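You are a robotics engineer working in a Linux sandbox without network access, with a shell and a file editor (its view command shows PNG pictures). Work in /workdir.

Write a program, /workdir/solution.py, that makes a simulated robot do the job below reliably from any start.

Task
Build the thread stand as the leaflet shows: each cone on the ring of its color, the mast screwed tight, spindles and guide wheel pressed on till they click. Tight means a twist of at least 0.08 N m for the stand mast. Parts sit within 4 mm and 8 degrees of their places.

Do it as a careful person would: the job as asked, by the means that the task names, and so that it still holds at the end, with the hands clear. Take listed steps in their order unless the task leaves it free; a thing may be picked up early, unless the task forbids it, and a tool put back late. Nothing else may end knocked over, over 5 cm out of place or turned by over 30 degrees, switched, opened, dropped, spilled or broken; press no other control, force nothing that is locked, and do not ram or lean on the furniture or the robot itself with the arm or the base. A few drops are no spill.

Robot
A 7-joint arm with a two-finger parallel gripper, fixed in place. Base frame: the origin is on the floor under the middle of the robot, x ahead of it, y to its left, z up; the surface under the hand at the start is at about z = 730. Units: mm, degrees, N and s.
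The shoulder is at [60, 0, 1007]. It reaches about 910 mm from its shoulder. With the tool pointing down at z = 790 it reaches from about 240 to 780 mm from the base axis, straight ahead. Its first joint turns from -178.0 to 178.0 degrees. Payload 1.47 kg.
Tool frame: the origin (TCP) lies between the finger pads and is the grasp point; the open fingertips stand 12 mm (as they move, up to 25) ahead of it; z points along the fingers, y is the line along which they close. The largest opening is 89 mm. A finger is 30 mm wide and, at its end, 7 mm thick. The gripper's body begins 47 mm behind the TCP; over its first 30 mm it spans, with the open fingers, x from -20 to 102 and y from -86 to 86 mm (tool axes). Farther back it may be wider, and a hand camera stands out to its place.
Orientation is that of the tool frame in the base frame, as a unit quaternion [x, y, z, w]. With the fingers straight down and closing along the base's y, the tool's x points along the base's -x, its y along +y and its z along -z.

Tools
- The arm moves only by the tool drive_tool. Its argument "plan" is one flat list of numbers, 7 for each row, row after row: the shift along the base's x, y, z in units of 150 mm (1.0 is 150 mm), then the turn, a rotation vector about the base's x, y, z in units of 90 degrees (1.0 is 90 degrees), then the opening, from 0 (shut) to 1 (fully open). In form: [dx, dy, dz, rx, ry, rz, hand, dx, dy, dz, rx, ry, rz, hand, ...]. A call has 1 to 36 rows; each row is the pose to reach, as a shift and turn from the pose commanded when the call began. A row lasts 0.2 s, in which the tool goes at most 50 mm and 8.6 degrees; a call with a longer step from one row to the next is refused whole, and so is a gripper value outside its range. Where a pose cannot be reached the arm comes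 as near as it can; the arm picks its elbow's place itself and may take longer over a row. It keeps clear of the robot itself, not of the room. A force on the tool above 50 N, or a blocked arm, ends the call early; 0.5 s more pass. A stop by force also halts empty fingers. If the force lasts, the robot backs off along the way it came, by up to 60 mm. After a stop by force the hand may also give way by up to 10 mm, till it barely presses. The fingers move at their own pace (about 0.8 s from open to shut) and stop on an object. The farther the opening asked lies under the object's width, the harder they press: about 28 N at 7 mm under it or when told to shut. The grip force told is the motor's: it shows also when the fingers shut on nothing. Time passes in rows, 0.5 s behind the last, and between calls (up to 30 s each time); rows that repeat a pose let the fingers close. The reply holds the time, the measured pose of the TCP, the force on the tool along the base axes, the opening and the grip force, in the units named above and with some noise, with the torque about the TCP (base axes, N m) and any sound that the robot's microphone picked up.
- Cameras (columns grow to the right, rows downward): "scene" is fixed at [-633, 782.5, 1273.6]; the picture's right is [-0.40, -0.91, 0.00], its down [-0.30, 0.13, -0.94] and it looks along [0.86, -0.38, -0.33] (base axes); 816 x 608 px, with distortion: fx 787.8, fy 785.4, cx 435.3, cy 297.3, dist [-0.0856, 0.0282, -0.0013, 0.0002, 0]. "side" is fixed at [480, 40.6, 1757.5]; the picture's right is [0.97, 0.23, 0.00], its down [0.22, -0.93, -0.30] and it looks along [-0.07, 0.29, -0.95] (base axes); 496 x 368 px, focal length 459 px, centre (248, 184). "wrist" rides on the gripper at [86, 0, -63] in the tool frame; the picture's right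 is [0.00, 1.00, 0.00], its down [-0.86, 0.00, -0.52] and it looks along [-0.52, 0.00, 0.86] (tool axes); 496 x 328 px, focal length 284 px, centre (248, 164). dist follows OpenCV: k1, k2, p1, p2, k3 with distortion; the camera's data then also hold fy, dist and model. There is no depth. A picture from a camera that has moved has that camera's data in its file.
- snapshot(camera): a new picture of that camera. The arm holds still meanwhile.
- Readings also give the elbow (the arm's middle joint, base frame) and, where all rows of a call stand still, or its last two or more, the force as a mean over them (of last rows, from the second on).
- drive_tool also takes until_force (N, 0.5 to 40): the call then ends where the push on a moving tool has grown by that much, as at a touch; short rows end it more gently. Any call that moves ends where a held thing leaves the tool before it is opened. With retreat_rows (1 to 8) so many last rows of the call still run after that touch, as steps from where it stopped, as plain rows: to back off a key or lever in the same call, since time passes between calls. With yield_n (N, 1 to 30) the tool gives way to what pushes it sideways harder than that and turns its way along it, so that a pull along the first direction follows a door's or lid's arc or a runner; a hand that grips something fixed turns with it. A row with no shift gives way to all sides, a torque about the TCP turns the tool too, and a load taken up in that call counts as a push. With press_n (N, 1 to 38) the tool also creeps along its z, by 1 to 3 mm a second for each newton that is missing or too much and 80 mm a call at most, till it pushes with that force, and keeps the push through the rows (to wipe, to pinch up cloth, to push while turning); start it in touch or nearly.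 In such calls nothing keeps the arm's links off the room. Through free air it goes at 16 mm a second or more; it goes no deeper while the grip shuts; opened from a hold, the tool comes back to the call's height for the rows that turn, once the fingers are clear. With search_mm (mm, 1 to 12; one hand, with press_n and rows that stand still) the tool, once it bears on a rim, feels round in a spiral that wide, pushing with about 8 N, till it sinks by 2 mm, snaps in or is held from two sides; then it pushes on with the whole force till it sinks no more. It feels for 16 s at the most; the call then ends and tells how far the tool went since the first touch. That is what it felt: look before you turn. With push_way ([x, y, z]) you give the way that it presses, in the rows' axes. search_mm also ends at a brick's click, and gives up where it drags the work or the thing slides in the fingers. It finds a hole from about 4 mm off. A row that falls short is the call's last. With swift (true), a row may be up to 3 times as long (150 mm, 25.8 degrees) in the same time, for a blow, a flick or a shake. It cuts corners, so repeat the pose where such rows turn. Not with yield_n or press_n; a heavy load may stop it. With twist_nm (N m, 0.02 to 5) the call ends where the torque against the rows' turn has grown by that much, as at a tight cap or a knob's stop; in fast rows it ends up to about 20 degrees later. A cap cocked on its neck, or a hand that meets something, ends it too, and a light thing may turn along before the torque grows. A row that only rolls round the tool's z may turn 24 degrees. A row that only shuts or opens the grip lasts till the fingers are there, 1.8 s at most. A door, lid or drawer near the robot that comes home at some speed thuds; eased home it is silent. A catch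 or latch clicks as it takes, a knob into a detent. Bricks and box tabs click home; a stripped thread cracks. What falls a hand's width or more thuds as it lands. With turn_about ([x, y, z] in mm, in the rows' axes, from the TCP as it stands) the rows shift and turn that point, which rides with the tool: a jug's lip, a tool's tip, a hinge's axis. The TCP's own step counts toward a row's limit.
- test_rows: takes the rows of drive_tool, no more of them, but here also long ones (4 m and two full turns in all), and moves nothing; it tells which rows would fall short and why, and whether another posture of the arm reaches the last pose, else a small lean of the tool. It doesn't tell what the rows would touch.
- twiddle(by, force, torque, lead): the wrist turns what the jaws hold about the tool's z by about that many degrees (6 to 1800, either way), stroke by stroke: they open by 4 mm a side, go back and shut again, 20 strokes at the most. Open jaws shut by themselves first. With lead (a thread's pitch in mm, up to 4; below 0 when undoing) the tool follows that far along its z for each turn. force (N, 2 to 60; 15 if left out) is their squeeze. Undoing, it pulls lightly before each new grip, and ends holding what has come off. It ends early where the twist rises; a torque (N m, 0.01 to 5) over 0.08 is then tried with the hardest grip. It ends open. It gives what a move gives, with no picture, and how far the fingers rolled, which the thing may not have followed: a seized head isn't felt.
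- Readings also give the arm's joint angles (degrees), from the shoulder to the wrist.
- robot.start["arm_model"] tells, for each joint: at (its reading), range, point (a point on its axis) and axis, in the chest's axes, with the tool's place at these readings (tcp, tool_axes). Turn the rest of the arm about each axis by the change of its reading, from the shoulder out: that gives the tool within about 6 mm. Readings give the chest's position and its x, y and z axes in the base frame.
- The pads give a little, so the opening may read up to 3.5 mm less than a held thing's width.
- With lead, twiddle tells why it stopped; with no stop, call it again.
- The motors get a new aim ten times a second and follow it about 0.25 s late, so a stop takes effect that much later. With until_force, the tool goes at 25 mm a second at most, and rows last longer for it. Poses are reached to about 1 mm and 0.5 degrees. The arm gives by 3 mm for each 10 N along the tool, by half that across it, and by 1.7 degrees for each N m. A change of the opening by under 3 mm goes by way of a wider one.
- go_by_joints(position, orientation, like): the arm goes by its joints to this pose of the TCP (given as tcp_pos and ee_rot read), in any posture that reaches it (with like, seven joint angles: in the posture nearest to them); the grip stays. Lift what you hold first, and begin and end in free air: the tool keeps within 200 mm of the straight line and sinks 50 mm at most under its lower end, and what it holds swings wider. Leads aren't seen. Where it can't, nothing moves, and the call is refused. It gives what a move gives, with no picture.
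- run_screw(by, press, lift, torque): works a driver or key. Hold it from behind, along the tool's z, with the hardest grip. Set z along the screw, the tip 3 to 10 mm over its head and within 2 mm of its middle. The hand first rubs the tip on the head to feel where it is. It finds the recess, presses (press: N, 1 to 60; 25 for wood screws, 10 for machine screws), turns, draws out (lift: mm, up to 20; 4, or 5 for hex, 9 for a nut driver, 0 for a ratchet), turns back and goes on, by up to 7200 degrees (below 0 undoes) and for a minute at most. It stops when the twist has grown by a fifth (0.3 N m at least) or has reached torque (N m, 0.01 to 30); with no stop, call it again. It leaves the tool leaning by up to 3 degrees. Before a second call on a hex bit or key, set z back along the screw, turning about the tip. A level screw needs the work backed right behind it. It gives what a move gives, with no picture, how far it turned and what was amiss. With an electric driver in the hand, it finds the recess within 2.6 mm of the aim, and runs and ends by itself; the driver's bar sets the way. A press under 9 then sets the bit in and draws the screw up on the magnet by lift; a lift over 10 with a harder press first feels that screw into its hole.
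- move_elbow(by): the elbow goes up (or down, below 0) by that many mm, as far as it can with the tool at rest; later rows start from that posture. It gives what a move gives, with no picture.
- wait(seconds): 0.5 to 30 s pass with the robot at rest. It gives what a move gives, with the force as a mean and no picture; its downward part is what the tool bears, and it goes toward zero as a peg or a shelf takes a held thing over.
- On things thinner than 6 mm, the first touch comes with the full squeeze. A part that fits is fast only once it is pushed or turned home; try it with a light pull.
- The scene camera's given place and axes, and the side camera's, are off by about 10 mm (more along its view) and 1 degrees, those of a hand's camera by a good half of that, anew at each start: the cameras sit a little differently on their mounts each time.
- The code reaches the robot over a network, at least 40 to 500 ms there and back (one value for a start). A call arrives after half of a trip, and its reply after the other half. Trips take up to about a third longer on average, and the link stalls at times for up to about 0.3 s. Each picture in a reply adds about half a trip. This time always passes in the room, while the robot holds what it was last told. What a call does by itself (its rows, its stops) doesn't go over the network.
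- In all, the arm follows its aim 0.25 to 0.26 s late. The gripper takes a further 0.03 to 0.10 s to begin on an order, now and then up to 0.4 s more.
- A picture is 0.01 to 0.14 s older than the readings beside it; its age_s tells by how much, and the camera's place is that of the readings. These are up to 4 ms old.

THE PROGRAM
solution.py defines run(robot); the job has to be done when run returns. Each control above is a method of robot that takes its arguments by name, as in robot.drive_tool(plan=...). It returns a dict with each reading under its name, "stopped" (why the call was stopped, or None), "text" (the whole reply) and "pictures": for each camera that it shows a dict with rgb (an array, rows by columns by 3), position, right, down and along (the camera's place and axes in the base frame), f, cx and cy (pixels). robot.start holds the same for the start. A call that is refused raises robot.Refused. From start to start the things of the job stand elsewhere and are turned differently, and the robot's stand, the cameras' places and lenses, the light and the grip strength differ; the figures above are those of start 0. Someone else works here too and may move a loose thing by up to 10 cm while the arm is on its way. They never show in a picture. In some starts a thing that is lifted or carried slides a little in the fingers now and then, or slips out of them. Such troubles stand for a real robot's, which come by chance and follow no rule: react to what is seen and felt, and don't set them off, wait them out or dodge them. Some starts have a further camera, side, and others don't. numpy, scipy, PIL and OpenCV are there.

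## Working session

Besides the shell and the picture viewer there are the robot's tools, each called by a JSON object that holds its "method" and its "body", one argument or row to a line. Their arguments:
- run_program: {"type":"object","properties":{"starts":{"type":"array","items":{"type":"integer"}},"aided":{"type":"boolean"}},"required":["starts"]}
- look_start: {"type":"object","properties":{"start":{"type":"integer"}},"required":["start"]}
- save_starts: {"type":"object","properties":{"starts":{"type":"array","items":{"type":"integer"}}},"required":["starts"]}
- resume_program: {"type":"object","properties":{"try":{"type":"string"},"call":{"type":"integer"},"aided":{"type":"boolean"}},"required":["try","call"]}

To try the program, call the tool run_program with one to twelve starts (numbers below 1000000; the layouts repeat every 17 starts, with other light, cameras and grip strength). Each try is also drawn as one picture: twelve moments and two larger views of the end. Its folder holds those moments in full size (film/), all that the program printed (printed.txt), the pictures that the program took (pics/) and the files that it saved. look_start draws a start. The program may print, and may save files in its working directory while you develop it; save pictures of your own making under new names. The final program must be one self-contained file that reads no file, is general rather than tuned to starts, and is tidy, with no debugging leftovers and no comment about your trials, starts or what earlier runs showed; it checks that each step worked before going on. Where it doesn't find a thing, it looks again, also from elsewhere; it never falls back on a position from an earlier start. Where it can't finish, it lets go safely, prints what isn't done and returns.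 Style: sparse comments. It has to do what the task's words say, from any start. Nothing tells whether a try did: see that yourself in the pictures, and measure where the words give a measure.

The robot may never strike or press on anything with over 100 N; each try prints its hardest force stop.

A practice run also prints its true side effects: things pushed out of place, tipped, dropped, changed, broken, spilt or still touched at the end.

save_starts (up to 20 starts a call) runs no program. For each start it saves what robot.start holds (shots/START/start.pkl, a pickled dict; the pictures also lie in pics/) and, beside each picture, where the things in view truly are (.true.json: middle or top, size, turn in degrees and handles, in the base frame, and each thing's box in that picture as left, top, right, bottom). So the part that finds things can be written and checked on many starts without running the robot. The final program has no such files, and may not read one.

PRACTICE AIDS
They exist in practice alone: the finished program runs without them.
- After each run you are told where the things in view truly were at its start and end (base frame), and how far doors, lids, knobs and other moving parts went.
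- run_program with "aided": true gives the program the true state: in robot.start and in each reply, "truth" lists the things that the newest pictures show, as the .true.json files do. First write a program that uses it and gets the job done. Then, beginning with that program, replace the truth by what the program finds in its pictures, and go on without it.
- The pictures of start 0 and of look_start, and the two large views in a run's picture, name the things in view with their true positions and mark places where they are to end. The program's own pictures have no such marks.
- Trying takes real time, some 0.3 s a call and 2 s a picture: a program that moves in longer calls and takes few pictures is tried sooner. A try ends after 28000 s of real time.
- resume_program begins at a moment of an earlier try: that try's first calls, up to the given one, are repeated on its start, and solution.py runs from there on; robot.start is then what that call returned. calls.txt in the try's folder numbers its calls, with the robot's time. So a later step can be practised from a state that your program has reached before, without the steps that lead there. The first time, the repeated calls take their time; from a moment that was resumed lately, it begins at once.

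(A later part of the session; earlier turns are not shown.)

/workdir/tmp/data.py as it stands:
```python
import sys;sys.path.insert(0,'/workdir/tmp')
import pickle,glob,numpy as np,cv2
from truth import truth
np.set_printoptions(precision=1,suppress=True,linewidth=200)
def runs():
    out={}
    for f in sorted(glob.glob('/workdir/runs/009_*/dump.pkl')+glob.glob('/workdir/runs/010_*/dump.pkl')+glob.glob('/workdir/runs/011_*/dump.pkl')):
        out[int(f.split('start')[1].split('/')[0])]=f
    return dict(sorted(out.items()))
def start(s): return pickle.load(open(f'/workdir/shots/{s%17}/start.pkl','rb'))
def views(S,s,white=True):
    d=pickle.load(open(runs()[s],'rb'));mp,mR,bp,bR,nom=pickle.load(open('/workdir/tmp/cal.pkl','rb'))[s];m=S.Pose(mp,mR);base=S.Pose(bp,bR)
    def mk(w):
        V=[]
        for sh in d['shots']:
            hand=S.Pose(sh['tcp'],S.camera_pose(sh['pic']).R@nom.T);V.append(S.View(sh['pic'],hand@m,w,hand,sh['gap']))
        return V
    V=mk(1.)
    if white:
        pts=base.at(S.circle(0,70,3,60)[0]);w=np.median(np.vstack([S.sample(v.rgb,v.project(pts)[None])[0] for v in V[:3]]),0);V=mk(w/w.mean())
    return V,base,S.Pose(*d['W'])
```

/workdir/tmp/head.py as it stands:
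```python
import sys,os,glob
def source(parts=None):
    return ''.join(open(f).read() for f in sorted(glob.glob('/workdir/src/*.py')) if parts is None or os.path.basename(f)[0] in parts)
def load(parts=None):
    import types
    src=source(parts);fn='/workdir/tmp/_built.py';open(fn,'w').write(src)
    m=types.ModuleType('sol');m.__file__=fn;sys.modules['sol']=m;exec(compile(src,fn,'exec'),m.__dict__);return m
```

```bash
cd /workdir && cat src/c_pictures.py src/d_bench.py
```

```text
# Hue, its tolerance, and the saturations between which a pixel begins to count.
PAINTS = {"red": (8, 12, 0.38, 0.52), "gold": (41, 12, 0.44, 0.58), "green": (130, 32, 0.18, 0.32),
          "blue": (221, 25, 0.25, 0.42)}


def ramp(value, zero, one):
    return np.clip((value - zero) / (one - zero), 0, 1)


def blur(image, sigma):
    return cv2.GaussianBlur(image, (0, 0), sigma)


def sample(image, pixels):
    """The image at a two-dimensional array of pixel places."""
    return cv2.remap(image, pixels.astype(np.float32), None, cv2.INTER_LINEAR, borderMode=cv2.BORDER_REPLICATE)


def camera_pose(picture):
    axes = np.transpose([picture["right"], picture["down"], picture["along"]])
    return Pose(picture["position"], Rotation.from_matrix(axes).as_matrix())


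class View:
    """A picture and the camera's pose; for the hand camera also the hand, which hides some of it."""

    def __init__(self, picture, camera, white=1.0, hand=None, gap=0.0):
        self.camera, self.hand, self.gap = camera, hand, gap
        self.f, self.centre = picture["f"], np.array([picture["cx"], picture["cy"]]) - 0.5
        self.rgb = (picture["rgb"] / white).astype(np.float32)
        self.size = np.array(self.rgb.shape[1::-1])
        if "dist" in picture:
            lens = np.array([[self.f, 0, self.centre[0]], [0, picture.get("fy", self.f), self.centre[1]], [0, 0, 1]])
            ideal = np.array([[self.f, 0, self.centre[0]], [0, self.f, self.centre[1]], [0, 0, 1]])
            self.rgb = cv2.undistort(self.rgb, lens, np.array(picture["dist"], float), None, ideal)
        self._paints = {}

    def project(self, points):
        local = self.camera.local(points)
        return local[..., :2] / np.maximum(local[..., 2:], 1) * self.f + self.centre

    def rays(self, pixels):
        return np.c_[(pixels - self.centre) / self.f, np.ones(len(pixels))] @ self.camera.R.T

    def normals(self, points, tangents):
        along = unit(self.project(points + 0.1 * tangents) - self.project(points))
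        return np.c_[-along[:, 1], along[:, 0]]

    def free(self):
        """1 where the picture shows something other than the hand."""
        mask = np.zeros(self.size[::-1], np.float32)
        mask[3:-3, 3:-3] = 1
        for low, high, _ in hand_boxes(self.gap)[:8] if self.hand is not None else []:
            corners = np.array(list(itertools.product(*zip(np.subtract(low, 1), np.add(high, 1)))))
            corners[:, 2] = np.maximum(corners[:, 2], -65)
            cv2.fillConvexPoly(mask, cv2.convexHull(self.project(self.hand.at(corners)).astype(np.int32)), 0)
        return mask

    def shows(self, points):
        return sample(self.free, self.project(points)[None])[0] > 0.9

    def paint(self, colour):
        """How well each pixel has that colour, from 0 to 1."""
        if colour not in self._paints:
            hue, saturation, value = cv2.split(cv2.cvtColor(blur(self.rgb, 0.7), cv2.COLOR_RGB2HSV))
            if colour == "vivid":
                match = np.max([self.paint(each) for each in COLOURS], axis=0)
            elif colour == "dark":
                match = ramp(value / np.percentile(value, 80), 0.72, 0.56) * ramp(saturation, 0.36, 0.24)
            else:
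                middle, spread, low, high = PAINTS[colour]
                match = ramp(abs(wrap(hue - middle)), 1.5 * spread, spread) * ramp(saturation, low, high)
                match *= ramp(value, 20, 40)
            self._paints[colour] = match.astype(np.float32)
        return self._paints[colour]

    def grain(self):
        """The way that edges run at each pixel, as a doubled angle, and how clearly."""
        smooth = blur(self.rgb, 0.8)
        dx, dy = (cv2.Sobel(smooth, -1, *order, scale=1 / 8) for order in ((1, 0), (0, 1)))
        xx, yy, xy = ((a * b).mean(axis=2) for a, b in ((dx, dx), (dy, dy), (dx, dy)))
        return blur(np.dstack([xx - yy, 2 * xy]) / (xx + yy + 9)[..., None], 0.7)

    def agreement(self, colour, outline, shifts):
        """For each shift of an outline: how well the picture bears it out, and how much of it shows."""
        points, tangents, sides = outline
        normals = self.normals(points, tangents)
        pixels = self.project(points + shifts[:, None])
        weights = sample(self.free, pixels)
        doubled = np.c_[normals[:, 0] ** 2 - normals[:, 1] ** 2, 2 * normals.prod(axis=1)]
        score = (sample(self.grain, pixels) * doubled).sum(axis=2)
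        if colour:
            inward = 2 * normals * sides[:, None]
            contrast = sample(self.paint(colour), pixels + inward) - sample(self.paint(colour), pixels - inward)
            score = np.where(abs(sides) == 1, 0.4 * score + 0.6 * contrast, score)
        return (score * weights).sum(axis=1) / len(points), weights.mean(axis=1)

    def edges(self, colour, outline, span):
        """Looks across an outline for edges. Gives the outline's points, normals, edge pixels and weights."""
        points, tangents, sides = outline
        pixels, normals = self.project(points), self.normals(points, tangents)
        offsets = np.arange(-span - 3, span + 3.1, 0.5)
        line = pixels[:, None] + normals[:, None] * offsets[:, None]
        beside = normals[:, None, ::-1] * [1, -1]
        profile = sum(sample(self.rgb, line + k * beside) for k in (-1, 0, 1)) / 3
        slope = np.linalg.norm(gaussian_filter1d(profile, 1.3, axis=1, order=1), axis=2) * 2
        wires = sides == WIRE_SIDE
        if wires.any():
            width = Wheel.WIRE * self.f / norm(points.mean(axis=0) - self.camera.p)
            slope[wires] = gaussian_filter1d(slope[wires], 2 * width + 1, axis=1)
        merit = np.sqrt(slope) * np.exp(-0.5 * (offsets / span) ** 2) * (abs(offsets) <= span)
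        if colour:
            paint = sample(self.paint(colour), line)
            rise = (np.roll(paint, -4, axis=1) - np.roll(paint, 4, axis=1)) * sides[:, None]
            merit *= np.where(abs(sides[:, None]) == 1, np.clip(rise, 0.25, 0.7), 1)
        merit *= (slope >= np.roll(slope, 1, axis=1)) & (slope >= np.roll(slope, -1, axis=1))
        best, rows = np.clip(merit.argmax(axis=1), 1, len(offsets) - 2), np.arange(len(points))
        before, peak, after = (slope[rows, best + k] for k in (-1, 0, 1))
        found = pixels + normals * (offsets[best] + 0.25 * (after - before) / (2 * peak - before - after + 1e-6))[:, None]
        weights = ramp(peak, 3, 14) * (merit.max(axis=1) > 0) * (sample(self.free, found[None])[0] > 0.9)
        keep = (weights > 0) & self.shows(points)
        return points[keep], normals[keep], found[keep], weights[keep]


def visible_outline(shape, pose, view, others=()):
    """The part of a shape's outline that the other things don't hide."""
    points, tangents, sides = shape.outline(pose, view.camera.p)
    lengths = np.linalg.norm(view.camera.p - points, axis=1)
    rays = (view.camera.p - points) / lengths[:, None]
    seen = np.ones(len(points), bool)
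    for other in others:
        along = ((other.middle - points) * rays).sum(axis=1)
        near = np.linalg.norm(points + along[:, None] * rays - other.middle, axis=1) < other.shape.size + 2
        if near.any():
            steps = along[near, None] + np.arange(-other.shape.size, other.shape.size, 3)
            probes = other.pose.local(points[near, None] + rays[near, None] * steps[..., None])
            seen[near] &= ~((other.shape.distance(probes) < 1.5) & (steps > 5)).any(axis=1)
    return points[seen], tangents[seen], sides[seen]


def in_sight(shape, pose, view, others, within):
    """The share of the outline that shows in the view; none if it is farther off than given."""
    if norm(pose.p - view.camera.p) > within or view.camera.local(pose.p)[2] < 60:
        return 0.0
    points = visible_outline(shape, pose, view, others)[0]
    return view.shows(points).sum() / len(shape.outline(pose, view.camera.p)[0]) if len(points) else 0.0


def scan(shape, pose, shifts, views, others=()):
    """How well the views bear out the shape at each shift from the pose, from about 0 to 1."""
    total, weight = np.zeros(len(shifts)), np.zeros(len(shifts))
    for view in views:
        outline = visible_outline(shape, pose, view, others)
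        if len(outline[0]) > 8:
            stride = 1 if len(shifts) == 1 else len(outline[0]) // 50 + 1
            score, share = view.agreement(shape.colour, [part[::stride] for part in outline], shifts)
            unhidden = len(outline[0]) / len(shape.outline(pose, view.camera.p)[0])
            total, weight = total + score * unhidden, weight + share * unhidden
    return total / (weight + 0.15)


def match(shape, pose, views, others=()):
    return float(scan(shape, pose, np.zeros((1, 3)), views, others)[0])


def fit(shape, pose, views, others=(), slack=(8, 8, 8, 15, 15, 15), axes=np.eye(3), spans=(5, 3, 2), about=None):
    """Moves a pose till the outline lies on the edges in the views.

    The slack tells how far the given pose may be off, along and round the given axes.
    """
    start, pivot = pose, shape.middle if about is None else pose.local(about)
    stiffness = np.kron(np.eye(2), axes.T) / np.array(slack, float)[:, None]
    for span in spans:
        found = [(view, *view.edges(shape.colour, outline, span)) for view in views
                 if len((outline := visible_outline(shape, pose, view, others))[0])]
        found = [(view, pose.local(points), *rest) for view, points, *rest in found]
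        for tolerance in np.array([0.8, 0.5, 0.3, 0.25]) * span:
            centre = pose.at(pivot)
            rows = [stiffness]
            misses = [stiffness @ np.r_[start.at(pivot) - centre, turn_between(pose.R, start.R)]]
            for view, local, normals, edges, weights in found:
                points = pose.at(local)
                pixels, depth = view.project(points), view.camera.local(points)[:, 2:]
                miss = ((edges - pixels) * normals).sum(axis=1)
                pull = np.c_[view.f * normals, -((pixels - view.centre) * normals).sum(axis=1)] / depth
                pull = pull @ view.camera.R.T
                trust = np.sqrt(weights) / (1 + (miss / tolerance / 1.5) ** 2) / 1.5
                rows.append(np.c_[pull, np.radians(np.cross(points - centre, pull))] * trust[:, None])
                misses.append(miss * trust)
            step = np.linalg.lstsq(np.vstack(rows), np.concatenate(misses), rcond=None)[0]
            pose = pose.turned(step[3:], centre).shifted(step[:3])
    return pose


def find_rings(view, height, centre, reach):
    """The best place for the base's three rings at that height, and how well they show."""
    cell = 3.0
    line = np.arange(-reach, reach + 1, cell)
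    x, y = np.meshgrid(centre[0] + line, centre[1] + line)
    pixels = view.project(np.dstack([x, y, np.full_like(x, height)]))
    r = np.hypot(*np.mgrid[-15:16, -15:16]) * cell
    ring, white = (r > RING_RADII[0]) & (r < RING_RADII[1]), (r < RING_RADII[0] - 5) | ((r > 40) & (r < 45))
    kernel = (ring / ring.sum() - white / white.sum()).astype(np.float32)
    free = sample(view.free, pixels)
    rings = {colour: cv2.dilate(cv2.filter2D(sample(view.paint(colour), pixels) * free, -1, kernel), None)
             for colour in COLOURS}
    best = -1.0, None
    for yaw in range(0, 360, 4):
        R = turn(Z * yaw)
        scores = [np.roll(rings[colour], -np.round(R @ STATIONS[colour] / cell).astype(int)[1::-1], axis=(0, 1))
                  for colour in COLOURS]
        score = 0.7 * np.mean(scores, axis=0) + 0.3 * np.min(scores, axis=0)
        at = np.unravel_index(blur(score, 1).argmax(), score.shape)
        if score[at] > best[0]:
            best = float(score[at]), Pose([x[at], y[at], height], R)
    return best


def calibrate(views, mount, base, others):
    """Fits the camera's pose on the hand, and the base's pose, to the rings in several views."""
    def model(x):
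        return mount @ Pose(x[:3], turn(x[3:6])), base.turned(Z * x[9], base.p).shifted(x[6:9])

    def misses(x):
        camera, pose = model(x)
        for view in views:
            view.camera = view.hand @ camera
        return np.concatenate([((view.project(pose.at(local)) - edges) * normals).sum(axis=1) * weights
                               for view, local, normals, edges, weights in found] + [x[:3] / 10, x[3:6]])

    x = np.zeros(10)
    for span in (12, 6, 3, 2):
        pose = model(x)[1]
        found = [(view, *view.edges(BASE.colour, visible_outline(BASE, pose, view, others), span)) for view in views]
        found = [(view, pose.local(points), *rest) for view, points, *rest in found]
        x = least_squares(misses, x, loss="cauchy", f_scale=span / 4, x_scale="jac").x
    return *model(x), float(np.median(abs(misses(x))))


class Thing:
    """A part and the views that show it.

    held, home: its pose in the hand, and on the base once seated. perched: it is on its post, but not home.
    """

    def __init__(self, shape, pose, score=1.0, views=()):
        self.shape, self.pose, self.score, self.views = shape, pose, score, list(views)
        self.held = self.width = self.home = None
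        self.lost = self.perched = self.fastened = self.stayed = False

    @property
    def middle(self):
        return self.pose.at(self.shape.middle)

    @property
    def points(self):
        return self.pose.at(self.shape.balls[:, :3])

    def distance(self, points):
        return self.shape.distance(self.pose.local(points))

    def overlaps(self, other):
        return (norm(self.middle - other.middle) < self.shape.size + other.shape.size
                and min(self.distance(other.points).min(), other.distance(self.points).min()) < -1.5)


def grid(reach, step):
    line = np.arange(-reach, reach + 0.1, step)
    return np.array([[x, y, 0] for y in line for x in line])


def best_views(point, views, count):
    showing = [view for view in views if view.shows(point + grid(12, 12)).mean() > 0.5]
    return sorted(showing, key=lambda view: norm(view.camera.p - point))[:count]


def resting(shape, R, place, floor):
    """The pose with those axes that has its middle over the place and touches the floor."""
    heights, radii = shape.outer.T
    sag = ((heights - shape.height / 2) * R[2, 2] - radii * np.hypot(R[2, 0], R[2, 1])).min()
    return Pose(np.r_[place[:2], floor - sag] - R @ shape.middle, R)


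def leaning(lean, yaw):
    return turn(Z * yaw) @ turn(Y * lean)


def reversed_end_for_end(shape, pose):
    return pose @ Pose(Z * shape.height, turn(Y * 180))


class Bench:
    """What is known of the workplace: where the board, base, rack, leaflet and parts are."""

    def __init__(self, base):
        self.base, self.things, self.rack = base, [], None
        self.board = base @ Pose([-20, 0, -BASE_HEIGHT], turn(Z * -90))
        self.leaflet = self.board @ Pose([0, 165, -6], turn(X * LEAFLET_SLOPE))

    def locate_fixtures(self, views):
        self.board = self._locate(BOARD, self.board, views, grid(120, 5), (0, -3, 3))
        shifts = np.array([[x, y, 0] for x in range(-120, 121, 5) for y in range(-30, 91, 3)])
        self.leaflet = self._locate(LEAFLET, self.leaflet, views, shifts, range(-10, 11, 2))

    def _locate(self, drawing, guess, views, shifts, yaws):
        shifts, found = shifts @ self.board.R.T, []
        for yaw in yaws:
            pose = guess.turned(Z * yaw, guess.p)
            scores = scan(drawing, pose, shifts, views)
            found.append((scores.max(), pose.shifted(shifts[scores.argmax()])))
        return fit(drawing, max(found, key=lambda pair: pair[0])[1], views, slack=(9, 9, 0.01, 0.01, 0.01, 3))

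    def locate_rack(self):
        feet = np.array([thing.pose.p for thing in self.loose(SPINDLE) if thing.pose.tilt < 9])
        if self.rack is None and len(feet) == 3:
            self.rack = Pose(feet.mean(axis=0), frame(Z, feet[1] - feet[0]))

    def move_base(self, base):
        self.base = base
        for thing in self.seated():
            thing.pose = base @ thing.home

    def others(self, *but):
        return [thing for thing in self.things if not thing.lost and thing not in but]

    def loose(self, shape=None):
        return [thing for thing in self.others() if thing.home is None and shape in (None, thing.shape)]

    def seated(self):
        return [thing for thing in self.things if thing.home is not None]

    def floor(self, points, margin=0.0):
        """The height of the table, board, rack or base under each point."""
        top = self.board.p[2]
        on_board = (np.abs(self.board.local(points)[..., :2]) < BOARD_HALF + margin).all(axis=-1)
        height = np.where(on_board, top, top - BOARD_HEIGHT)
        if self.rack is not None:
            inside = np.abs(self.rack.local(points)[..., :2]) < RACK_HALF + 2 * margin
            height = np.where(inside.all(axis=-1), top + RACK_HEIGHT, height)
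        radius = np.linalg.norm((points - self.base.p)[..., :2], axis=-1)
        return np.where(radius < BASE_RADIUS + 2 * margin, self.base.p[2], height)

    def standing_height(self, shape, points):
        """The height of an upright part's foot; a spindle only stands with its pin in the rack or the base."""
        if shape is SPINDLE:
            return np.maximum(self.floor(points), self.board.p[2] + RACK_HEIGHT) - SPINDLE_PIN
        return self.floor(points)

    def on_table(self, points):
        place, card = self.board.local(points), self.leaflet.local(points)
        behind_leaflet = (np.abs(card[..., 0]) < LEAFLET_HALF) & (card[..., 2] < 0)
        return (np.abs(place[..., :2] - [0, 60]) < [560, 330]).all(axis=-1) & ~behind_leaflet

    def hints(self, shape, views, centre, reach, axis):
        """Places for the middle of the shape that are worth a closer look, with their scores."""
        step, tile = 3, 24
        count = int(np.ceil(2 * reach / step / tile))
        line = (np.arange(count * tile) - count * tile / 2) * step
        places = np.dstack([*np.meshgrid(line, line), np.zeros((len(line), len(line)))]) + centre
        places[..., 2] = self.standing_height(shape, places) if axis[2] > 0.5 else self.floor(places)
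        places[..., 2] += shape.height / 2 if axis[2] > 0.5 else shape.radius
        if shape.colour:
            pixels = [view.project(places) for view in views]
            free = [sample(view.free, at) for view, at in zip(views, pixels)]
            total = sum(sample(view.paint(shape.colour), at) * shown for view, at, shown in zip(views, pixels, free))
            scores = blur(total / (sum(free) + 0.3), shape.radius / step / 2)
        else:
            scores = np.zeros(places.shape[:2], np.float32)
            for i, j in itertools.product(range(0, len(line), tile), repeat=2):
                block = places[i:i + tile, j:j + tile].reshape(-1, 3)
                middle, R = block.mean(axis=0), frame(axis)
                if self.on_table(block).any():
                    near = sorted(views, key=lambda view: norm(view.camera.p - middle))[:5]
                    tried = Pose(middle - R @ shape.middle, R)
                    scores[i:i + tile, j:j + tile] = scan(shape, tried, block - middle, near).reshape(tile, tile)
        scores *= self.on_table(places) & (np.linalg.norm((places - self.base.p)[..., :2], axis=-1) > 14)
        peaks = (scores == cv2.dilate(scores, np.ones((9, 9)))) & (scores > 0.15)
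        return list(zip(scores[peaks], places[peaks]))

    def examine(self, shape, place, views, others):
        """The shape in the posture near that place that the views bear out best."""
        views = best_views(place, views, 4)
        others = [other for other in others if norm(other.middle - place) < 200]
        shifts = grid(max(9, min(shape.size * 0.4, 21)) // 3 * 3, 3)
        postures = [(0, yaw) for yaw in (range(0, 60, 10) if shape is WHEEL else [0])]
        for lean in shape.leans:
            step = 360 if lean == 180 else 45 if lean < 45 else 6 if shape.size > 60 else 20
            postures += [(lean, yaw) for yaw in range(0, 360, step)]
        floors = np.unique(self.floor(place + circle(0, min(shape.size, 25), 8)[0]))
        trials = []
        for lean, yaw in postures:
            for floor in [self.standing_height(shape, place)] if shape is SPINDLE and lean == 0 else floors:
                pose = resting(shape, leaning(lean, yaw), place, floor)
                scores = scan(shape, pose, shifts, views, others)
                trials.append((scores.max(), pose.shifted(shifts[scores.argmax()])))
        poses = [pose for _, pose in sorted(trials, key=lambda pair: -pair[0])]
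        poses = poses[:3] + [pose for pose in poses[3:] if pose.tilt < 1][:len(floors)]
        found = [self.refine(shape, pose, views, others) for pose in poses]
        best = max(found, key=lambda thing: thing.score)
        if shape not in (PAD, WHEEL):
            found.append(self.refine(shape, reversed_end_for_end(shape, best.pose), views, others))
        return max(found, key=lambda thing: thing.score + 0.02 * (thing.pose.tilt < 1))

    def refine(self, shape, pose, views, others):
        """The thing that the views show near that pose, laid flat on the floor where it nearly is."""
        pose = fit(shape, pose, views, others, slack=(8, 8, 4, 15, 15, 15))
        if shape is PAD and pose.tilt > 100:
            pose = reversed_end_for_end(shape, pose)
        points, middle = pose.at(shape.balls[:, :3]), pose.at(shape.middle)
        standing = shape is SPINDLE and pose.tilt < 9
        afloat = (points[:, 2] - BALL - self.floor(points)).min() + SPINDLE_PIN * standing
        score = match(shape, pose, views, others) - np.clip(0.04 * (abs(afloat) - 1.5), 0, 0.15)
        for lean in [0] + [lean for lean in shape.leans if lean > 80]:
            if abs(pose.tilt - lean) < 9:
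                axis = leaning(lean, bearing(pose.axis))[:, 2]
                floor = self.standing_height(shape, middle) if standing else self.floor(middle)
                flat = resting(shape, frame(axis, pose.R[:, 0]), middle, floor)
                flat = fit(shape, flat, views, others, slack=(8, 8, 0.01, 0.01, 0.01, 15), spans=(3, 2))
                if (flat_score := match(shape, flat, views, others)) > score - 0.06:
                    pose, score = flat, flat_score
        if shape.black and views:
            core = pose.at(segment(*np.outer(shape.black, Z), 4)[0])
            dark = max((sample(view.paint("dark"), view.project(core)[None]) * view.shows(core)).mean() for view in views)
            score *= ramp(dark, 0.1, 0.5)
        return Thing(shape, pose, score, views)

    def search(self, shape, wanted, views, centre, reach, fallen=False):
        """Things of that shape that aren't known yet, the clearest first."""
        axes = [Z]
        if fallen and not shape.colour and shape.leans:
            axes += list(heading(np.arange(0, 180, 6 if shape.size > 60 else 45)))
        known, found = self.others(), []
        hints = [hint for axis in axes for hint in self.hints(shape, views, centre, reach, axis)]
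        places = [place for _, place in sorted(hints, key=lambda pair: -pair[0])
                  if all(other.distance(place) > 2 for other in known)]
        for place in places:
            if len(found) < 2 * wanted + 4 and all(thing.distance(place) > 2 or thing.score < 0.5 for thing in found):
                found.append(self.examine(shape, place, views, known))
        kept = []
        for thing in sorted(found, key=lambda thing: -thing.score):
            if not any(thing.overlaps(other) for other in known + kept):
                kept.append(thing)
        return kept
```

```bash
cd /workdir && cat src/e_plans.py tmp/mock.py
```

```text
DOWN = np.diag([-1.0, 1, -1])
POLE_PLACE, POLE_RADIUS, BACKBOARD = np.array([-105.0, 204]), 60, 405
Hold = collections.namedtuple("Hold", "cost pose width")
Grasp = collections.namedtuple("Grasp", "cost tool width opening")


class Room:
    """The room beside each point, for whatever comes to it straight from above."""

    CELL, SPAN = 2.0, np.array([700, 500])
    LEVELS = np.r_[-11:39:2, 39:320:5]

    def __init__(self, bench, things, ceiling=-99):
        self.bench = bench
        x, y = np.meshgrid(*(np.arange(-span, span + 1, self.CELL) for span in self.SPAN))
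        cells = bench.board.at(np.dstack([x, y, np.zeros_like(x)]))
        along, behind, _ = np.moveaxis((cells - bench.leaflet.p) @ frame(Z, bench.leaflet.R[:, 0]), -1, 0)
        slope = np.radians(LEAFLET_SLOPE)
        card = np.minimum(behind * np.tan(slope), LEAFLET_LENGTH * np.sin(slope))
        heights = np.maximum(np.where((abs(along) < LEAFLET_HALF + 4) & (behind > -4), card, -99), ceiling)
        heights[y > BACKBOARD] = 300
        heights[np.linalg.norm(cells[..., :2] - POLE_PLACE, axis=-1) < POLE_RADIUS] = 999
        for thing in things:
            points = bench.board.local(thing.points)
            np.maximum.at(heights, self._cells(points), points[:, 2] + BALL)
        self.sides = np.empty((len(self.LEVELS), *heights.shape), np.uint8)
        for sides, level in zip(self.sides, self.LEVELS):
            cells_apart = cv2.distanceTransform((heights < level).astype(np.uint8), cv2.DIST_L2, 5)
            sides[:] = np.minimum(cells_apart, 127) * self.CELL + 0.5

    def _cells(self, points):
        index = np.round((np.clip(points[..., :2], -self.SPAN, self.SPAN) + self.SPAN) / self.CELL).astype(int)
        return index[..., 1], index[..., 0]

    def clearance(self, points, radii, under=2.0):
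        """The least room beside each row of balls, with so much kept free under them."""
        local = self.bench.board.local(points)
        layers = np.maximum(np.searchsorted(self.LEVELS, local[..., 2] - radii - under, "right") - 1, 0)
        sides = self.sides[(layers, *self._cells(local))] - BALL - radii
        over_floor = points[..., 2] - radii - self.bench.floor(points, under)
        return np.where(over_floor.min(axis=-1) > 0.6 * under, sides.min(axis=-1), -BALL)

    def crowding(self, tools, gap, under=2.0):
        """What the lack of room costs for the hand at each pose; infinite where it doesn't fit."""
        balls = hand_balls(round(gap))
        clear = self.clearance(tools.at(balls[:, :3]), balls[:, 3], under)
        return np.where(clear > 1.5, np.maximum(14 / np.maximum(clear, 1.5) - 1, 0), np.inf)

    def arm_clearance(self, joint_points):
        wrist, elbow = joint_points[:, 4:5], joint_points[:, 3:4]
        return self.clearance(wrist + np.array([[0], [0.2], [0.4]]) * (elbow - wrist), 60.0, under=10)


@functools.lru_cache(maxsize=None)
def holds(shape):
    """The ways a part can lie between the fingers, as its pose in the tool's frame, the best first."""
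    found, heights = [], np.linspace(0, shape.height, 200)
    depths = {14: 0, 8: 0.3, 3: 0.7}
    for lean, (rank, grip), depth, aside in itertools.product(
            range(-135, 136, 15), enumerate(shape.grips), depths, (0, 10, -10)):
        R = turn(Y * lean) @ DOWN
        axis = np.outer(heights - grip, R[:, 2]) + [aside, 0, -depth]
        width = 2 * shape.radius_at(heights[(abs(axis[:, 0]) < 15) & (axis[:, 2] < 0) & (axis[:, 2] > -40)]).max()
        pose = Pose([aside, 0, fingertip(width) - depth] - R[:, 2] * grip, R)
        found.append(Hold(abs(lean) / 15 + 1.5 * (lean != 0) + 0.5 * rank + depths[depth] + abs(aside) / 7, pose, width))
    return sorted(found, key=lambda hold: hold.cost)


def spins(pose, step):
    return pose @ Pose(R=turn(np.outer(np.arange(0, 360, step), Z)))


def opening_for(width, spare=18):
    return min(width + spare, FULL_OPENING)


def cheapest(costs, choices):
    index = int(np.argmin(costs))
    return float(costs[index]), choices[index]


class Planner:
    """Chooses where the hand goes to look, grip, seat and set down, and its way there."""

    def __init__(self, arm, bench):
        self.arm, self.bench = arm, bench
        self.ceiling, self._rooms = MAST.height + 10, {}

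    def room(self, *without):
        things = self.bench.others(*without)
        key = np.concatenate([[self.ceiling], self.bench.leaflet.p] + [thing.pose.p for thing in things]).tobytes()
        if key not in self._rooms:
            self._rooms = {**dict(list(self._rooms.items())[-1:]), key: Room(self.bench, things, self.ceiling)}
        return self._rooms[key]

    def strain(self, tools, room, costs, lift=0.0):
        """Adds what the arm's posture costs; infinite where a pose, or one so much above it, is out of reach."""
        costs, open_ones = np.array(costs, float), np.flatnonzero(np.isfinite(costs))
        if len(open_ones):
            tools = tools[open_ones]
            joints, points, reached = self.arm.chain.solve(tools)
            reached &= room.arm_clearance(points) > 10
            if lift and reached.any():
                reached &= self.arm.chain.solve(tools.shifted(Z * lift))[2]
            awkward = ramp(abs(joints[:, 6]), 120, 165) + 2 * ramp(abs(joints[:, 5]), 25, 0) + ramp(joints[:, 3], 55, 38)
            travel = np.abs(joints - self.arm.joints).max(axis=1) / 150
            costs[open_ones] += np.where(reached, angle(tools.axis, -Z) / 40 + awkward + travel, np.inf)
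        return costs

    def viewpoint(self, point, distance, mount, carried, yaw=None):
        """A pose from which the hand camera shows the point from about that distance."""
        outward = unit((point - self.arm.chain.shoulder) * [1, 1, 0])
        tools, costs = [], []
        for tilt, spin, extra in itertools.product(range(0, 51, 10), range(-150, 151, 30), (0, 50, 100, 170)):
            R = turn(np.cross(outward, Z) * tilt) @ turn(Z * (bearing(outward) + 180 + spin)) @ DOWN
            ray = R @ mount.R @ unit(np.array([0, -0.2, 1]))
            tools.append(Pose(point - ray * (distance + extra) - R @ mount.p, R))
            costs.append(angle(ray, -Z) / 20 + extra / 25 + (0 if yaw is None else abs(spin - yaw) / 15))
        tools, room, balls = Pose.batch(tools), self.room(*carried), self.moving_balls(carried)
        clear = room.clearance(tools.at(balls[:, :3]), balls[:, 3], under=20)
        return cheapest(self.strain(tools, room, np.where(clear > 20, costs, np.inf)), tools)

    def grasp(self, thing, purpose, barred=(), without=()):
        """The best grasp whose hold suits the purpose, which gives a cost for a hold; None if there is none."""
        around, whole, best = self.room(thing, *without), self.room(*without), None
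        turns = spins(Pose(thing.pose.p, frame(thing.pose.axis, Z)), 15)
        for hold in holds(thing.shape):
            if best and hold.cost + 2 > best.cost:
                break
            tools = turns @ hold.pose.inverse()
            costs = np.where([any(same_pose(tool, other, 6, 8) for other in barred) for tool in tools], np.inf, 0)
            costs += around.crowding(tools, hold.width)
            if not np.isfinite(costs).any():
                continue
            openings = [opening_for(hold.width, spare) for spare in (18, 10)]
            open_costs = np.array([around.crowding(tools, gap) + 0.3 * whole.crowding(tools, gap) + extra
                                   for gap, extra in zip(openings, (0, 0.6))])
            costs = self.strain(tools, around, (costs + open_costs.min(axis=0)) / 2, lift=40)
            index = costs.argmin()
            cost = hold.cost + costs[index]
            if cost < (best.cost if best else np.inf) and (cost := cost + purpose(hold)) < (best.cost if best else np.inf):
                best = Grasp(cost, tools[index], hold.width, openings[open_costs[:, index].argmin()])
        return best

    def hover(self, grasp):
        """A pose short of the grasp from which the camera shows the part well."""
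        tools = Pose.batch([grasp.tool.shifted(Z * up - grasp.tool.axis * back)
                            for back, up in ((75, 0), (65, 25), (50, 55), (25, 85), (0, 110))])
        room = self.room()
        return cheapest(self.strain(tools, room, room.crowding(tools, grasp.opening, 12) + range(len(tools))), tools)

    def seating(self, thing, held, width, seat):
        """The cost of seating a part so held, its turn about its post, and how far over its home it is let go."""
        room, period = self.room(thing), thing.shape.period
        tools = spins(self.bench.base @ seat.home, period) @ held.inverse()
        costs = self.strain(tools, room, np.zeros(len(tools)), lift=seat.entry + 45)
        best = np.inf, 0, 0
        for drop in range(0, seat.drop + 1, 3):
            usable = np.flatnonzero(costs + drop / 40 < best[0])
            if len(usable):
                lifted = tools[usable].shifted(Z * drop)
                crowding = room.crowding(lifted, width) + room.crowding(lifted, opening_for(width, 14))
                cost, index = cheapest(costs[usable] + crowding / 2 + drop / 40, usable)
                best = min(best, (cost, index * period, drop))
        return best

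    def free_spots(self, thing):
        """Roomy places on the board, within easy reach and away from where the thing was."""
        room, reach = self.room(thing), BOARD_HALF - max(thing.shape.radius + 12, 40)
        local = grid(BOARD_HALF[0], 15)
        spots = self.bench.board.at(local[(np.abs(local[:, :2]) < reach).all(axis=1)])
        spots = spots[self.bench.floor(spots, thing.shape.size / 2 + 8) < self.bench.board.p[2] + 1]
        free = room.clearance(spots[:, None] + Z * 5, 0.0)
        merit = np.minimum(free, 90) - np.maximum(abs(np.linalg.norm(spots[:, :2], axis=1) - 550) - 80, 0) / 2
        chosen = []
        for index in np.argsort(-merit):
            if len(chosen) < 6 and free[index] > thing.shape.radius + 10 and all(
                    norm(spots[index] - spot) > 50 for spot in chosen):
                chosen.append(spots[index])
        return chosen

    def setting_down(self, thing, held, width, upright):
        """The cost of setting a held part down on the board, upright or lying with its top toward the robot."""
        shape, room = thing.shape, self.room(thing)
        leans = [lean for lean in shape.leans if 80 < lean < 100]
        if shape in (SPINDLE, MAST) if upright else not leans:
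            return np.inf, None
        poses, costs = [], []
        for (rank, spot), yaw in itertools.product(enumerate(self.free_spots(thing)), range(0, 360, 15)):
            for lean in [0] if upright else [leans[0], -leans[0]]:
                poses.append(resting(shape, leaning(lean, yaw), spot, spot[2]))
                costs.append(rank / 4 + (0 if upright else angle(poses[-1].axis, -spot * [1, 1, 0]) / 25))
        if not poses:
            return np.inf, None
        poses = Pose.batch(poses)
        tools, costs = poses @ held.inverse(), np.array(costs)
        costs[angle(tools.axis, -Z) > 95] = np.inf
        costs[room.clearance(poses.shifted(Z * 2).at(shape.balls[::3, :3]), BALL) < 8] = np.inf
        for gap in (width, opening_for(width)):
            usable = np.isfinite(costs)
            costs[usable] += room.crowding(tools[usable], gap) / 2
        return cheapest(self.strain(tools, room, costs, lift=40), tools)

    def moving_balls(self, carried):
        balls = [hand_balls(round(max(self.arm.gap, self.arm.opening)))]
        balls += [np.c_[thing.held.at(thing.shape.balls[::2, :3]), thing.shape.balls[::2, 3]] for thing in carried]
        return np.vstack(balls)

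    def route(self, goal, carried):
        """Poses that rise, swing by the joints and come straight down on the goal, and the room that they leave."""
        chain, room, balls = self.arm.chain, self.room(*carried), self.moving_balls(carried)
        rises, legs = np.arange(0, 301, 20), []
        for end in (self.arm.aim, goal):
            joints, _, reached = chain.solve(Pose.batch([end.shifted(Z * rise) for rise in rises]))
            count = len(rises) if reached[1:].all() else reached[1:].argmin() + 1
            legs.append((joints[:count], (end.at(balls[:, :3])[:, 2] - balls[:, 3]).min() + rises[:count]))
        legs[0][0][:, 6] = self.arm.joints[6] + wrap(legs[0][0][:, 6] - self.arm.joints[6])
        lowest = max(lows[0] for _, lows in legs)
        if norm((goal.p - self.arm.aim.p)[:2]) > 90:
            lowest = max(lowest, self.bench.board.p[2] + CONES["blue"].height + 20)
        best = -np.inf, None
        for arch, level in itertools.product((0, 7, 16), lowest + np.arange(0, 241, 24)):
            up, down = (min(np.searchsorted(lows, level - 0.1), len(lows) - 1) for _, lows in legs)
            tools, points = self._swing(legs[0][0][up], legs[1][0][down], arch)
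            clear = min(room.clearance(tools.at(balls[:, :3]), balls[:, 3], under=12).min(),
                        room.arm_clearance(points).min())
            if clear > best[0]:
                start, end = self.arm.aim.shifted(Z * rises[up]), goal.shifted(Z * rises[down])
                rows = (straight(self.arm.aim, start) + [start]) * bool(up) + list(tools)[3:-1:3]
                best = clear, rows + [end] + ([end] + straight(end, goal)) * bool(down) + [goal]
            if clear > 18:
                break
        return best

    def _swing(self, first, last, arch):
        """Poses a third of a row apart between two postures, with the arm raised by the arch midway."""
        def postures(shares):
            raised = arch * np.sin(np.pi * shares) ** 0.7
            return first + np.outer(shares, last - first) + np.outer(raised, [0, -1, 0, 0, 0, 1, 0])

        shares = np.linspace(0, 0.9999, 60)
        tools = self.arm.chain.forward(postures(shares))[0]
        turns = Rotation.from_matrix(tools.R[1:] @ tools.R[:-1].transpose(0, 2, 1)).magnitude()
        steps = np.maximum(np.linalg.norm(np.diff(tools.p, axis=0), axis=1) / 43, np.degrees(turns) / 7.5)
        rows = np.r_[0, np.cumsum(steps + 1e-6)]
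        shares = np.interp(np.linspace(0, rows[-1], 3 * int(rows[-1]) + 4), rows, shares)
        return self.arm.chain.forward(postures(shares))[::2]
import sys;sys.path.insert(0,'/workdir/tmp')
from data import *
import head,time
S=head.load();Z=S.Z;Pose=S.Pose
SH={s.name:s for s in S.SEARCH_ORDER}
COL={'spindle':(50,50,55),'felt pad':(75,75,82),'cone holder':(200,60,45),'retainer':(190,190,188),'mast':(170,170,170),'guide wheel':(150,150,150),'blue cone':(50,85,180),'gold cone':(220,165,40),'green cone':(55,135,65)}
def mesh(sh):
    o=[tuple(x) for x in sh.outer];b=sh.bore.clip(0,None) if sh.bore[0,1]>0 else np.array([(0,0),(sh.height,0)])
    prof=[tuple(b[0])]+o+[tuple(b[1]),tuple(b[0])];Q=[];C=[];h=S.heading(np.arange(33)*360/32)
    for (z0,r0),(z1,r1) in zip(prof,prof[1:]):
        if r0==0 and r1==0: continue
        n=int(abs(z1-z0)/9)+1
        for k in range(n):
            za,ra,zb,rb=z0+(z1-z0)*k/n,r0+(r1-r0)*k/n,z0+(z1-z0)*(k+1)/n,r0+(r1-r0)*(k+1)/n
            c=np.array(COL[sh.name],float);zm=(za+zb)/2
            if 'cone' in sh.name and sh is not S.HOLDER and (zm<5 or zm>76.65 or z1<z0): c[:]=215
            if sh is S.MAST and 150<=zm<=177.6: c[:]=40
            if z1<z0: c*=.35
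            Q.append(np.stack([h[:-1]*ra+Z*za,h[1:]*ra+Z*za,h[1:]*rb+Z*zb,h[:-1]*rb+Z*zb],1));C+= [c]*32
    return np.vstack(Q),np.array(C)
MESH={n:mesh(s) for n,s in SH.items()}
class Refused(Exception): pass
class Mock:
    Refused=Refused
    def __init__(s,lay,seed=0,slips=(),moves=(),slides=(),verbose=False):
        s.rng=np.random.default_rng(seed);s.start=start(lay);L=pickle.load(open('/workdir/tmp/layouts.pkl','rb'))[lay]
        s.B=S.Bench(Pose(*L['base']));s.B.leaflet=Pose(*L['leaflet']);s.B.things=[S.Thing(SH[n],Pose(p,R)) for n,p,R in L['things']];s.B.locate_rack()
        s.chain=S.Chain(s.start);s.cmd=s.tool=Pose(s.start['tcp_pos'],s.chain.tool.R);s.q=np.array(s.start['joint angles'])
        s.stated=s.tool.inverse()@S.camera_pose(s.start['pictures']['wrist']);s.mount=s.stated@Pose(s.rng.normal(0,2.5,3),S.turn(s.rng.normal(0,.4,3)))
        s.gap=89.;s.held=None;s.clock=0;s.calls=0;s.pics=0;s.slips,s.moves,s.slides=set(slips),set(moves),set(slides);s.picks=0;s.log=[];s.turned=0;s.verbose=verbose;s.rows_held=0;s.order=[]
    def say(s,*a):
        m=' '.join(map(str,a))
        if not s.log or s.log[-1]!=m: s.log.append(m);print('   [mock %ds]'%s.clock,m,flush=True)
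    def reply(s,stopped=None,text=''):
        s.calls+=1;q=s.chain.solve(Pose.batch([s.tool]))[0][0];q[6]=s.q[6]+S.wrap(q[6]-s.q[6]);s.q=q
        return {'tcp_pos':s.tool.p.round(1).tolist(),'ee_rot':S.Rotation.from_matrix(s.tool.R).as_quat().round(4).tolist(),'joint angles':q.tolist(),'finger_gap':s.gap,'contact_force':[0,0,0],'stopped':stopped,'text':text,'clock':s.clock}
    def rows(s,plan):
        r=np.array(plan).reshape(-1,7);assert 1<=len(r)<=36,len(r);return r,[Pose(s.cmd.p+x[:3]*150,S.turn(x[3:6]*90)@s.cmd.R) for x in r]
    def test_rows(s,plan):
        P=Pose.batch(s.rows(plan)[1]);q=s.chain.solve(P)[0];e=np.linalg.norm(s.chain.forward(q)[0].p-P.p,axis=1)
        return {'would fall short':1} if e.max()>3 else {}
    def post(s,th,pose):
        for seat in S.SEATS:
            if seat.shape.name.split()[-1]==th.shape.name.split()[-1]:
                h=s.B.base.at(seat.home.p);d=S.norm((pose.p-h)[:2])
                if d<(8 if th.shape in(S.SPINDLE,) else 14) and pose.tilt<12: return seat,h,d
        return None,None,None
    def blocked(s,tool,force):
        if s.held is None: return (tool.at(S.hand_balls(round(s.gap))[:200,:3])[:,2]-s.B.floor(tool.at(S.hand_balls(round(s.gap))[:200,:3]))).min()<-1.5
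        th=s.held;pose=tool@th.held;seat,h,d=s.post(th,pose)
        if seat:
            up=pose.p[2]-h[2];cur=(s.tool@th.held).p[2]-h[2]
            if cur>=seat.entry-.01 and up<seat.entry and (d>(11 if 'cone'==th.shape.name[-4:] else 3.5 if th.shape is S.PAD else 1.6) or pose.tilt>5): return True
            return up<(5.3 if th.shape is S.MAST and not th.fastened else 0)
        if th.shape is S.SPINDLE and s.B.rack is not None and (abs(s.B.rack.local(pose.p)[:2])<S.RACK_HALF).all(): return pose.p[2]<742
        P=pose.at(th.shape.balls[:,:3]);return (P[:,2]-2-s.B.floor(P)).min()<-.3 and tool.p[2]<s.tool.p[2]
    def hits(s):
        hb=S.hand_balls(round(s.gap));P=s.tool.at(hb[:,:3])
        if (P[:,2]-s.B.floor(P)).min()<-2: s.say('HIT floor')
        c=s.B.leaflet.local(P)
        if ((abs(c[:,0])<210)&(c[:,1]>0)&(c[:,1]<297)&(c[:,2]<0)).any(): s.say('HIT leaflet')
        for th in s.B.things:
            if th is s.held or S.norm(th.middle-s.tool.p)>420: continue
            if th.distance(P).min()<-1 and s.gap>1 or th.distance(P).min()<-1: s.say('HIT hand',th.shape.name)
            if s.held is not None and s.held.overlaps(th) and S.norm((s.held.pose.p-th.pose.p)[:2])>14: s.say('HIT',s.held.shape.name,th.shape.name)
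    def step(s,tool):
        s.tool=tool
        if s.held is not None: s.held.pose=tool@s.held.held
    def scatter(s,th,reach,topple):
        for k in range(200):
            p=th.middle+np.r_[s.rng.uniform(-1,1,2)*(reach+k/2),0];lean=th.pose.tilt if th.pose.tilt>80 else 0
            if topple: lean=s.rng.choice([l for l in th.shape.leans if l>80 and (l<100 or th.shape is S.RETAINER) and th.shape is not S.PAD] or [0])
            t=S.Thing(th.shape,S.resting(th.shape,S.leaning(lean,s.rng.uniform(0,360)),p,s.B.floor(p)));f=s.B.floor(t.points,3);l=s.B.board.local(t.points)
            if f.min()==f.max()<745 and -215<l[:,1].min() and l[:,1].max()<165 and abs(l[:,0]).max()<420 and np.hypot(*p[:2])<800 and all(o.distance(t.points).min()>4 for o in s.B.others(th)): th.pose=t.pose;return
    def drive_tool(s,plan,until_force=None,press_n=None,push_way=None):
        r,P=s.rows(plan);d=np.diff(np.vstack([np.zeros(6),r[:,:6]]),axis=0)
        if np.linalg.norm(d[:,:3],axis=1).max()*150>50 or np.linalg.norm(d[:,3:],axis=1).max()*90>8.6: raise Refused('step')
        s.clock+=.2*len(r)+.8;want=r[-1,6]*89.1;text='';moving=np.abs(r[:,:6]).max()>0
        if press_n:
            for _ in range(int(press_n*1.8*(.2*len(r)+.5)*4)):
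                t=s.tool.shifted(-Z*.25)
                if s.blocked(t,press_n):
                    if s.held is not None and s.held.shape in(S.SPINDLE,S.WHEEL) and not s.held.fastened:
                        seat,h,_=s.post(s.held,s.held.pose)
                        if seat and s.held.pose.p[2]-h[2]<1 and press_n>6: s.held.fastened=True;text='heard: snap'
                    break
                s.step(t)
            s.cmd=s.tool.shifted(-Z*press_n*.25);s.hits();return s.reply(None,text)
        if s.held is None and not (want<1 and not moving): s.gap=want
        elif s.held is None:
            for th in s.B.things:
                ax=s.tool.local(th.pose.at(np.outer(np.linspace(0,th.shape.height,300),Z)));tip=S.fingertip(th.shape.radius*1.6)
                m=(abs(ax[:,0])<15)&(ax[:,2]<tip)&(ax[:,2]>tip-42)&(abs(ax[:,1])<s.gap/2)
                if m.any() and th.home is None:
                    w=2*th.shape.radius_at(np.linspace(0,th.shape.height,300)[m]).max();s.held=th;th.held=s.tool.inverse()@th.pose;th.held.p[1]-=ax[m,1].mean();s.picks+=1;s.rows_held=0;th.fastened=False;break
            s.gap=w if s.held else 0.
            if s.verbose and s.held: s.say('grip',s.held.shape.name,'tilt %d lean %d'%(S.angle(s.tool.axis,-Z),S.angle(s.held.held.axis,-Z)))
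        elif want>s.gap: s.let_go();s.gap=want
        if s.held is None and moving and s.picks in s.moves and want>20:
            th=min(s.B.loose(),key=lambda t:S.norm(t.middle-P[-1].p))
            if S.norm(th.middle-P[-1].p)<170 and P[-1].p[2]<P[0].p[2]+100 and th.shape not in(S.SPINDLE,S.MAST): s.moves.discard(s.picks);s.scatter(th,70,False);s.say('moved',th.shape.name)
        err=Pose(s.rng.normal(0,.6,3),S.turn(s.rng.normal(0,.12,3))) if moving else s.cmd.inverse()@s.tool
        for goal in P if moving else []:
            g=goal@err;a=s.tool;n=int(S.norm(g.p-a.p)/(.5 if until_force else 15))+1
            for k in range(n):
                t=a.toward(g,(k+1)/n)
                if t.p[2]<s.tool.p[2] and s.blocked(t,0):
                    s.cmd=s.tool
                    if not until_force: s.say('RAM')
                    return s.reply('stopped: the force on the tool changed')
                s.step(t)
                if not until_force or k==n-1: s.hits()
            if s.held is not None:
                s.rows_held+=1
                if s.picks in s.slides and s.rows_held==10:
                    s.slides.discard(s.picks);s.held.held=s.held.held.turned(S.Y*s.rng.normal(0,6),Z*15.).shifted(s.tool.R.T@Z*-s.rng.uniform(1,4)+S.X*s.rng.normal(0,1.5));s.say('slid',s.held.shape.name)
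                if s.picks in s.slips and s.rows_held==12:
                    s.slips.discard(s.picks);th=s.held;s.held=None;s.gap=0;s.scatter(th,50,True);s.say('slipped',th.shape.name,th.pose.tilt);s.cmd=s.tool;return s.reply('stopped: the held thing left the tool')
        s.cmd=P[-1];out=s.reply()
        if abs(s.q[6])>176: s.say('J7',s.q[6])
        return out
    def let_go(s):
        th,s.held=s.held,None;seat,h,d=s.post(th,th.pose)
        if seat and th.pose.p[2]-h[2]<seat.entry-2:
            fall=th.pose.p[2]-h[2];R=S.frame(Z,th.pose.R[:,0])
            if th.shape in(S.SPINDLE,S.WHEEL,S.MAST) and not th.fastened: th.pose=Pose(h+Z*fall,R);return
            th.pose=Pose(h,R);th.home=seat.home;s.order.append(th.shape.name)
            if seat.shape is not th.shape and not any(q.shape is th.shape and S.norm(q.home.p-seat.home.p)<1 for q in S.SEATS): s.say('WRONG station')
            if s.verbose: s.say('seated',th.shape.name,'fall %d'%fall)
        else:
            lean=min([0]+[l for l in th.shape.leans if l>80],key=lambda l:abs(l-th.pose.tilt));p=th.middle
            th.pose=S.resting(th.shape,S.frame(S.leaning(lean,S.bearing(th.pose.axis))[:,2],th.pose.R[:,0]),p,s.B.floor(p));s.say('set down',th.shape.name,lean,'fall %.1f'%(p[2]-th.middle[2]))
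    def twiddle(s,by,force,torque,lead):
        s.clock+=55;th=s.held;s.turned+=1;s.step(s.tool.shifted(-Z*2.65));s.cmd=s.tool
        if s.turned<2: return s.reply()
        th.fastened=True;s.let_go();s.gap=37.5;return s.reply('the twist at the wrist rose to the torque asked for')
    def go_by_joints(s,position,orientation,like):
        s.cmd=Pose(position,S.Rotation.from_quat(orientation).as_matrix());s.step(s.cmd);s.q=np.array(like);s.clock+=4;return s.reply()
    def snapshot(s,camera):
        s.pics+=1;pic=dict(s.start['pictures']['wrist']);cam=s.tool@s.mount;st=s.tool@s.stated;K=2
        im=np.full((328*K,496*K,3),(215,214,205),np.uint8);f=pic['f']*K;c=np.array([pic['cx'],pic['cy']])*K-.5
        def px(P): l=cam.local(P);return ((l[...,:2]/np.maximum(l[...,2:],5)*f+c)*16).clip(-1e6,1e6).astype(np.int32),l[...,2]
        def poly(P,col):
            l=cam.local(P);o=[]
            for a,b,la,lb in zip(P,np.roll(P,-1,0),l[:,2],np.roll(l[:,2],-1)):
                if la>20:o.append(a)
                if (la>20)!=(lb>20): o.append(a+(b-a)*(20-la)/(lb-la))
            if len(o)>2: cv2.fillPoly(im,[px(np.array(o))[0]],tuple(map(int,col)),cv2.LINE_8,4)
        B=s.B
        poly(B.board.at(S.BOARD_CORNERS-Z*11),(160,130,90));poly(B.board.at(S.BOARD_CORNERS),(205,175,130))
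        poly(B.leaflet.at(np.array([[-210,0,0],[210,0,0],[210,297,0],[-210,297,0.]])),(190,190,190))
        for p,t in zip(S.LEAFLET.points,S.LEAFLET.tangents):
            q,z=px(B.leaflet.at(np.array([p-t*4,p+t*4])))
            if z.min()>20: cv2.line(im,tuple(map(int,q[0])),tuple(map(int,q[1])),(110,110,110),2,cv2.LINE_8,4)
        poly(B.base.at(S.circle(-20,98,60)[0]),(170,170,165));poly(B.base.at(S.circle(0,98,60)[0]),(220,220,220))
        for k,at in S.STATIONS.items():
            for r,col in ((35.7,COL[k+' cone']),(22.2,(220,220,220)),(4,(40,40,40))): poly(B.base.at(S.circle(0,r,60)[0]+at),col)
        poly(B.rack.at(S.BOARD_CORNERS/[360,150,1]*[62,11.5,0]+Z*13),(150,95,55))
        Q=[];C=[]
        for th in B.things:
            q,col=MESH[th.shape.name];w=th.pose.at(q.reshape(-1,3)).reshape(-1,4,3);n=S.unit(np.cross(w[:,2]-w[:,0],w[:,3]-w[:,1]))
            m=((cam.p-w[:,0])*n).sum(1)>0
            if th.shape is S.SPINDLE and th.pose.tilt<5: m&=w[:,:,2].mean(1)>B.floor(th.pose.p)
            Q.append(w[m]);C.append(col[m]*(.72+.28*(n[m]@S.unit(np.array([.2,.3,1]))))[:,None])
            if th.shape is S.WHEEL:
                p,t=th.pose.at(S.WHEEL.wires[0]),S.WHEEL.wires[1]@th.pose.R.T;a=S.unit(np.cross(t,cam.p-p))*1.4
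                Q.append(np.stack([p-t*2.4-a,p+t*2.4-a,p+t*2.4+a,p-t*2.4+a],1));C.append(np.full((len(p),3),105.))
        Q,C=np.vstack(Q),np.vstack(C);q,z=px(Q);d=np.linalg.norm(Q.mean(1)-cam.p,axis=1);ok=(z.min(1)>15)&(abs(q.mean(1)/16-c).max(1)<700)
        for lo,hi,_ in S.hand_boxes(s.gap)[:8]: pass
        for i in np.argsort(-d):
            if ok[i]: cv2.fillConvexPoly(im,q[i],C[i].tolist(),cv2.LINE_8,4)
        for lo,hi,_ in S.hand_boxes(s.gap)[:8]:
            k=np.array(list(S.itertools.product(*zip(lo,hi))),float);k[:,2]=np.maximum(k[:,2],-65);cv2.fillConvexPoly(im,cv2.convexHull(px(s.tool.at(k))[0]),(35,35,35),cv2.LINE_8,4)
        im=cv2.GaussianBlur(cv2.resize(im,(496,328),interpolation=cv2.INTER_AREA),(0,0),.6)
        pic.update(rgb=(im+s.rng.normal(0,1.5,im.shape)).clip(0,255).astype(np.uint8),position=st.p.round(1).tolist(),right=st.R[:,0].tolist(),down=st.R[:,1].tolist(),along=st.R[:,2].tolist())
        cv2.imwrite('/tmp/mockpics/%03d.jpg'%s.pics,pic['rgb'][...,::-1]) if s.verbose else None
        return {'pictures':{'wrist':pic}}
if __name__=='__main__':
    import os,argparse;os.makedirs('/tmp/mockpics',exist_ok=True);cv2.setNumThreads(1)
    a=argparse.ArgumentParser();a.add_argument('lays',type=int,nargs='+');a.add_argument('-v',action='store_true');a.add_argument('--seed',type=int,default=0)
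    for k in('slips','moves','slides'): a.add_argument('--'+k,type=int,nargs='*',default=[])
    a=a.parse_args()
    for lay in a.lays:
        t=time.time();print('--- layout',lay,flush=True);m=Mock(lay,lay+100*a.seed,a.slips,a.moves,a.slides,a.v);S.run(m)
        print('=== layout',lay,'seated',len(m.order),'in order',m.order==[x.shape.name for x in S.SEATS][:len(m.order)],'sim %ds calls %d pics %d real %ds'%(m.clock,m.calls,m.pics,time.time()-t),flush=True)
```

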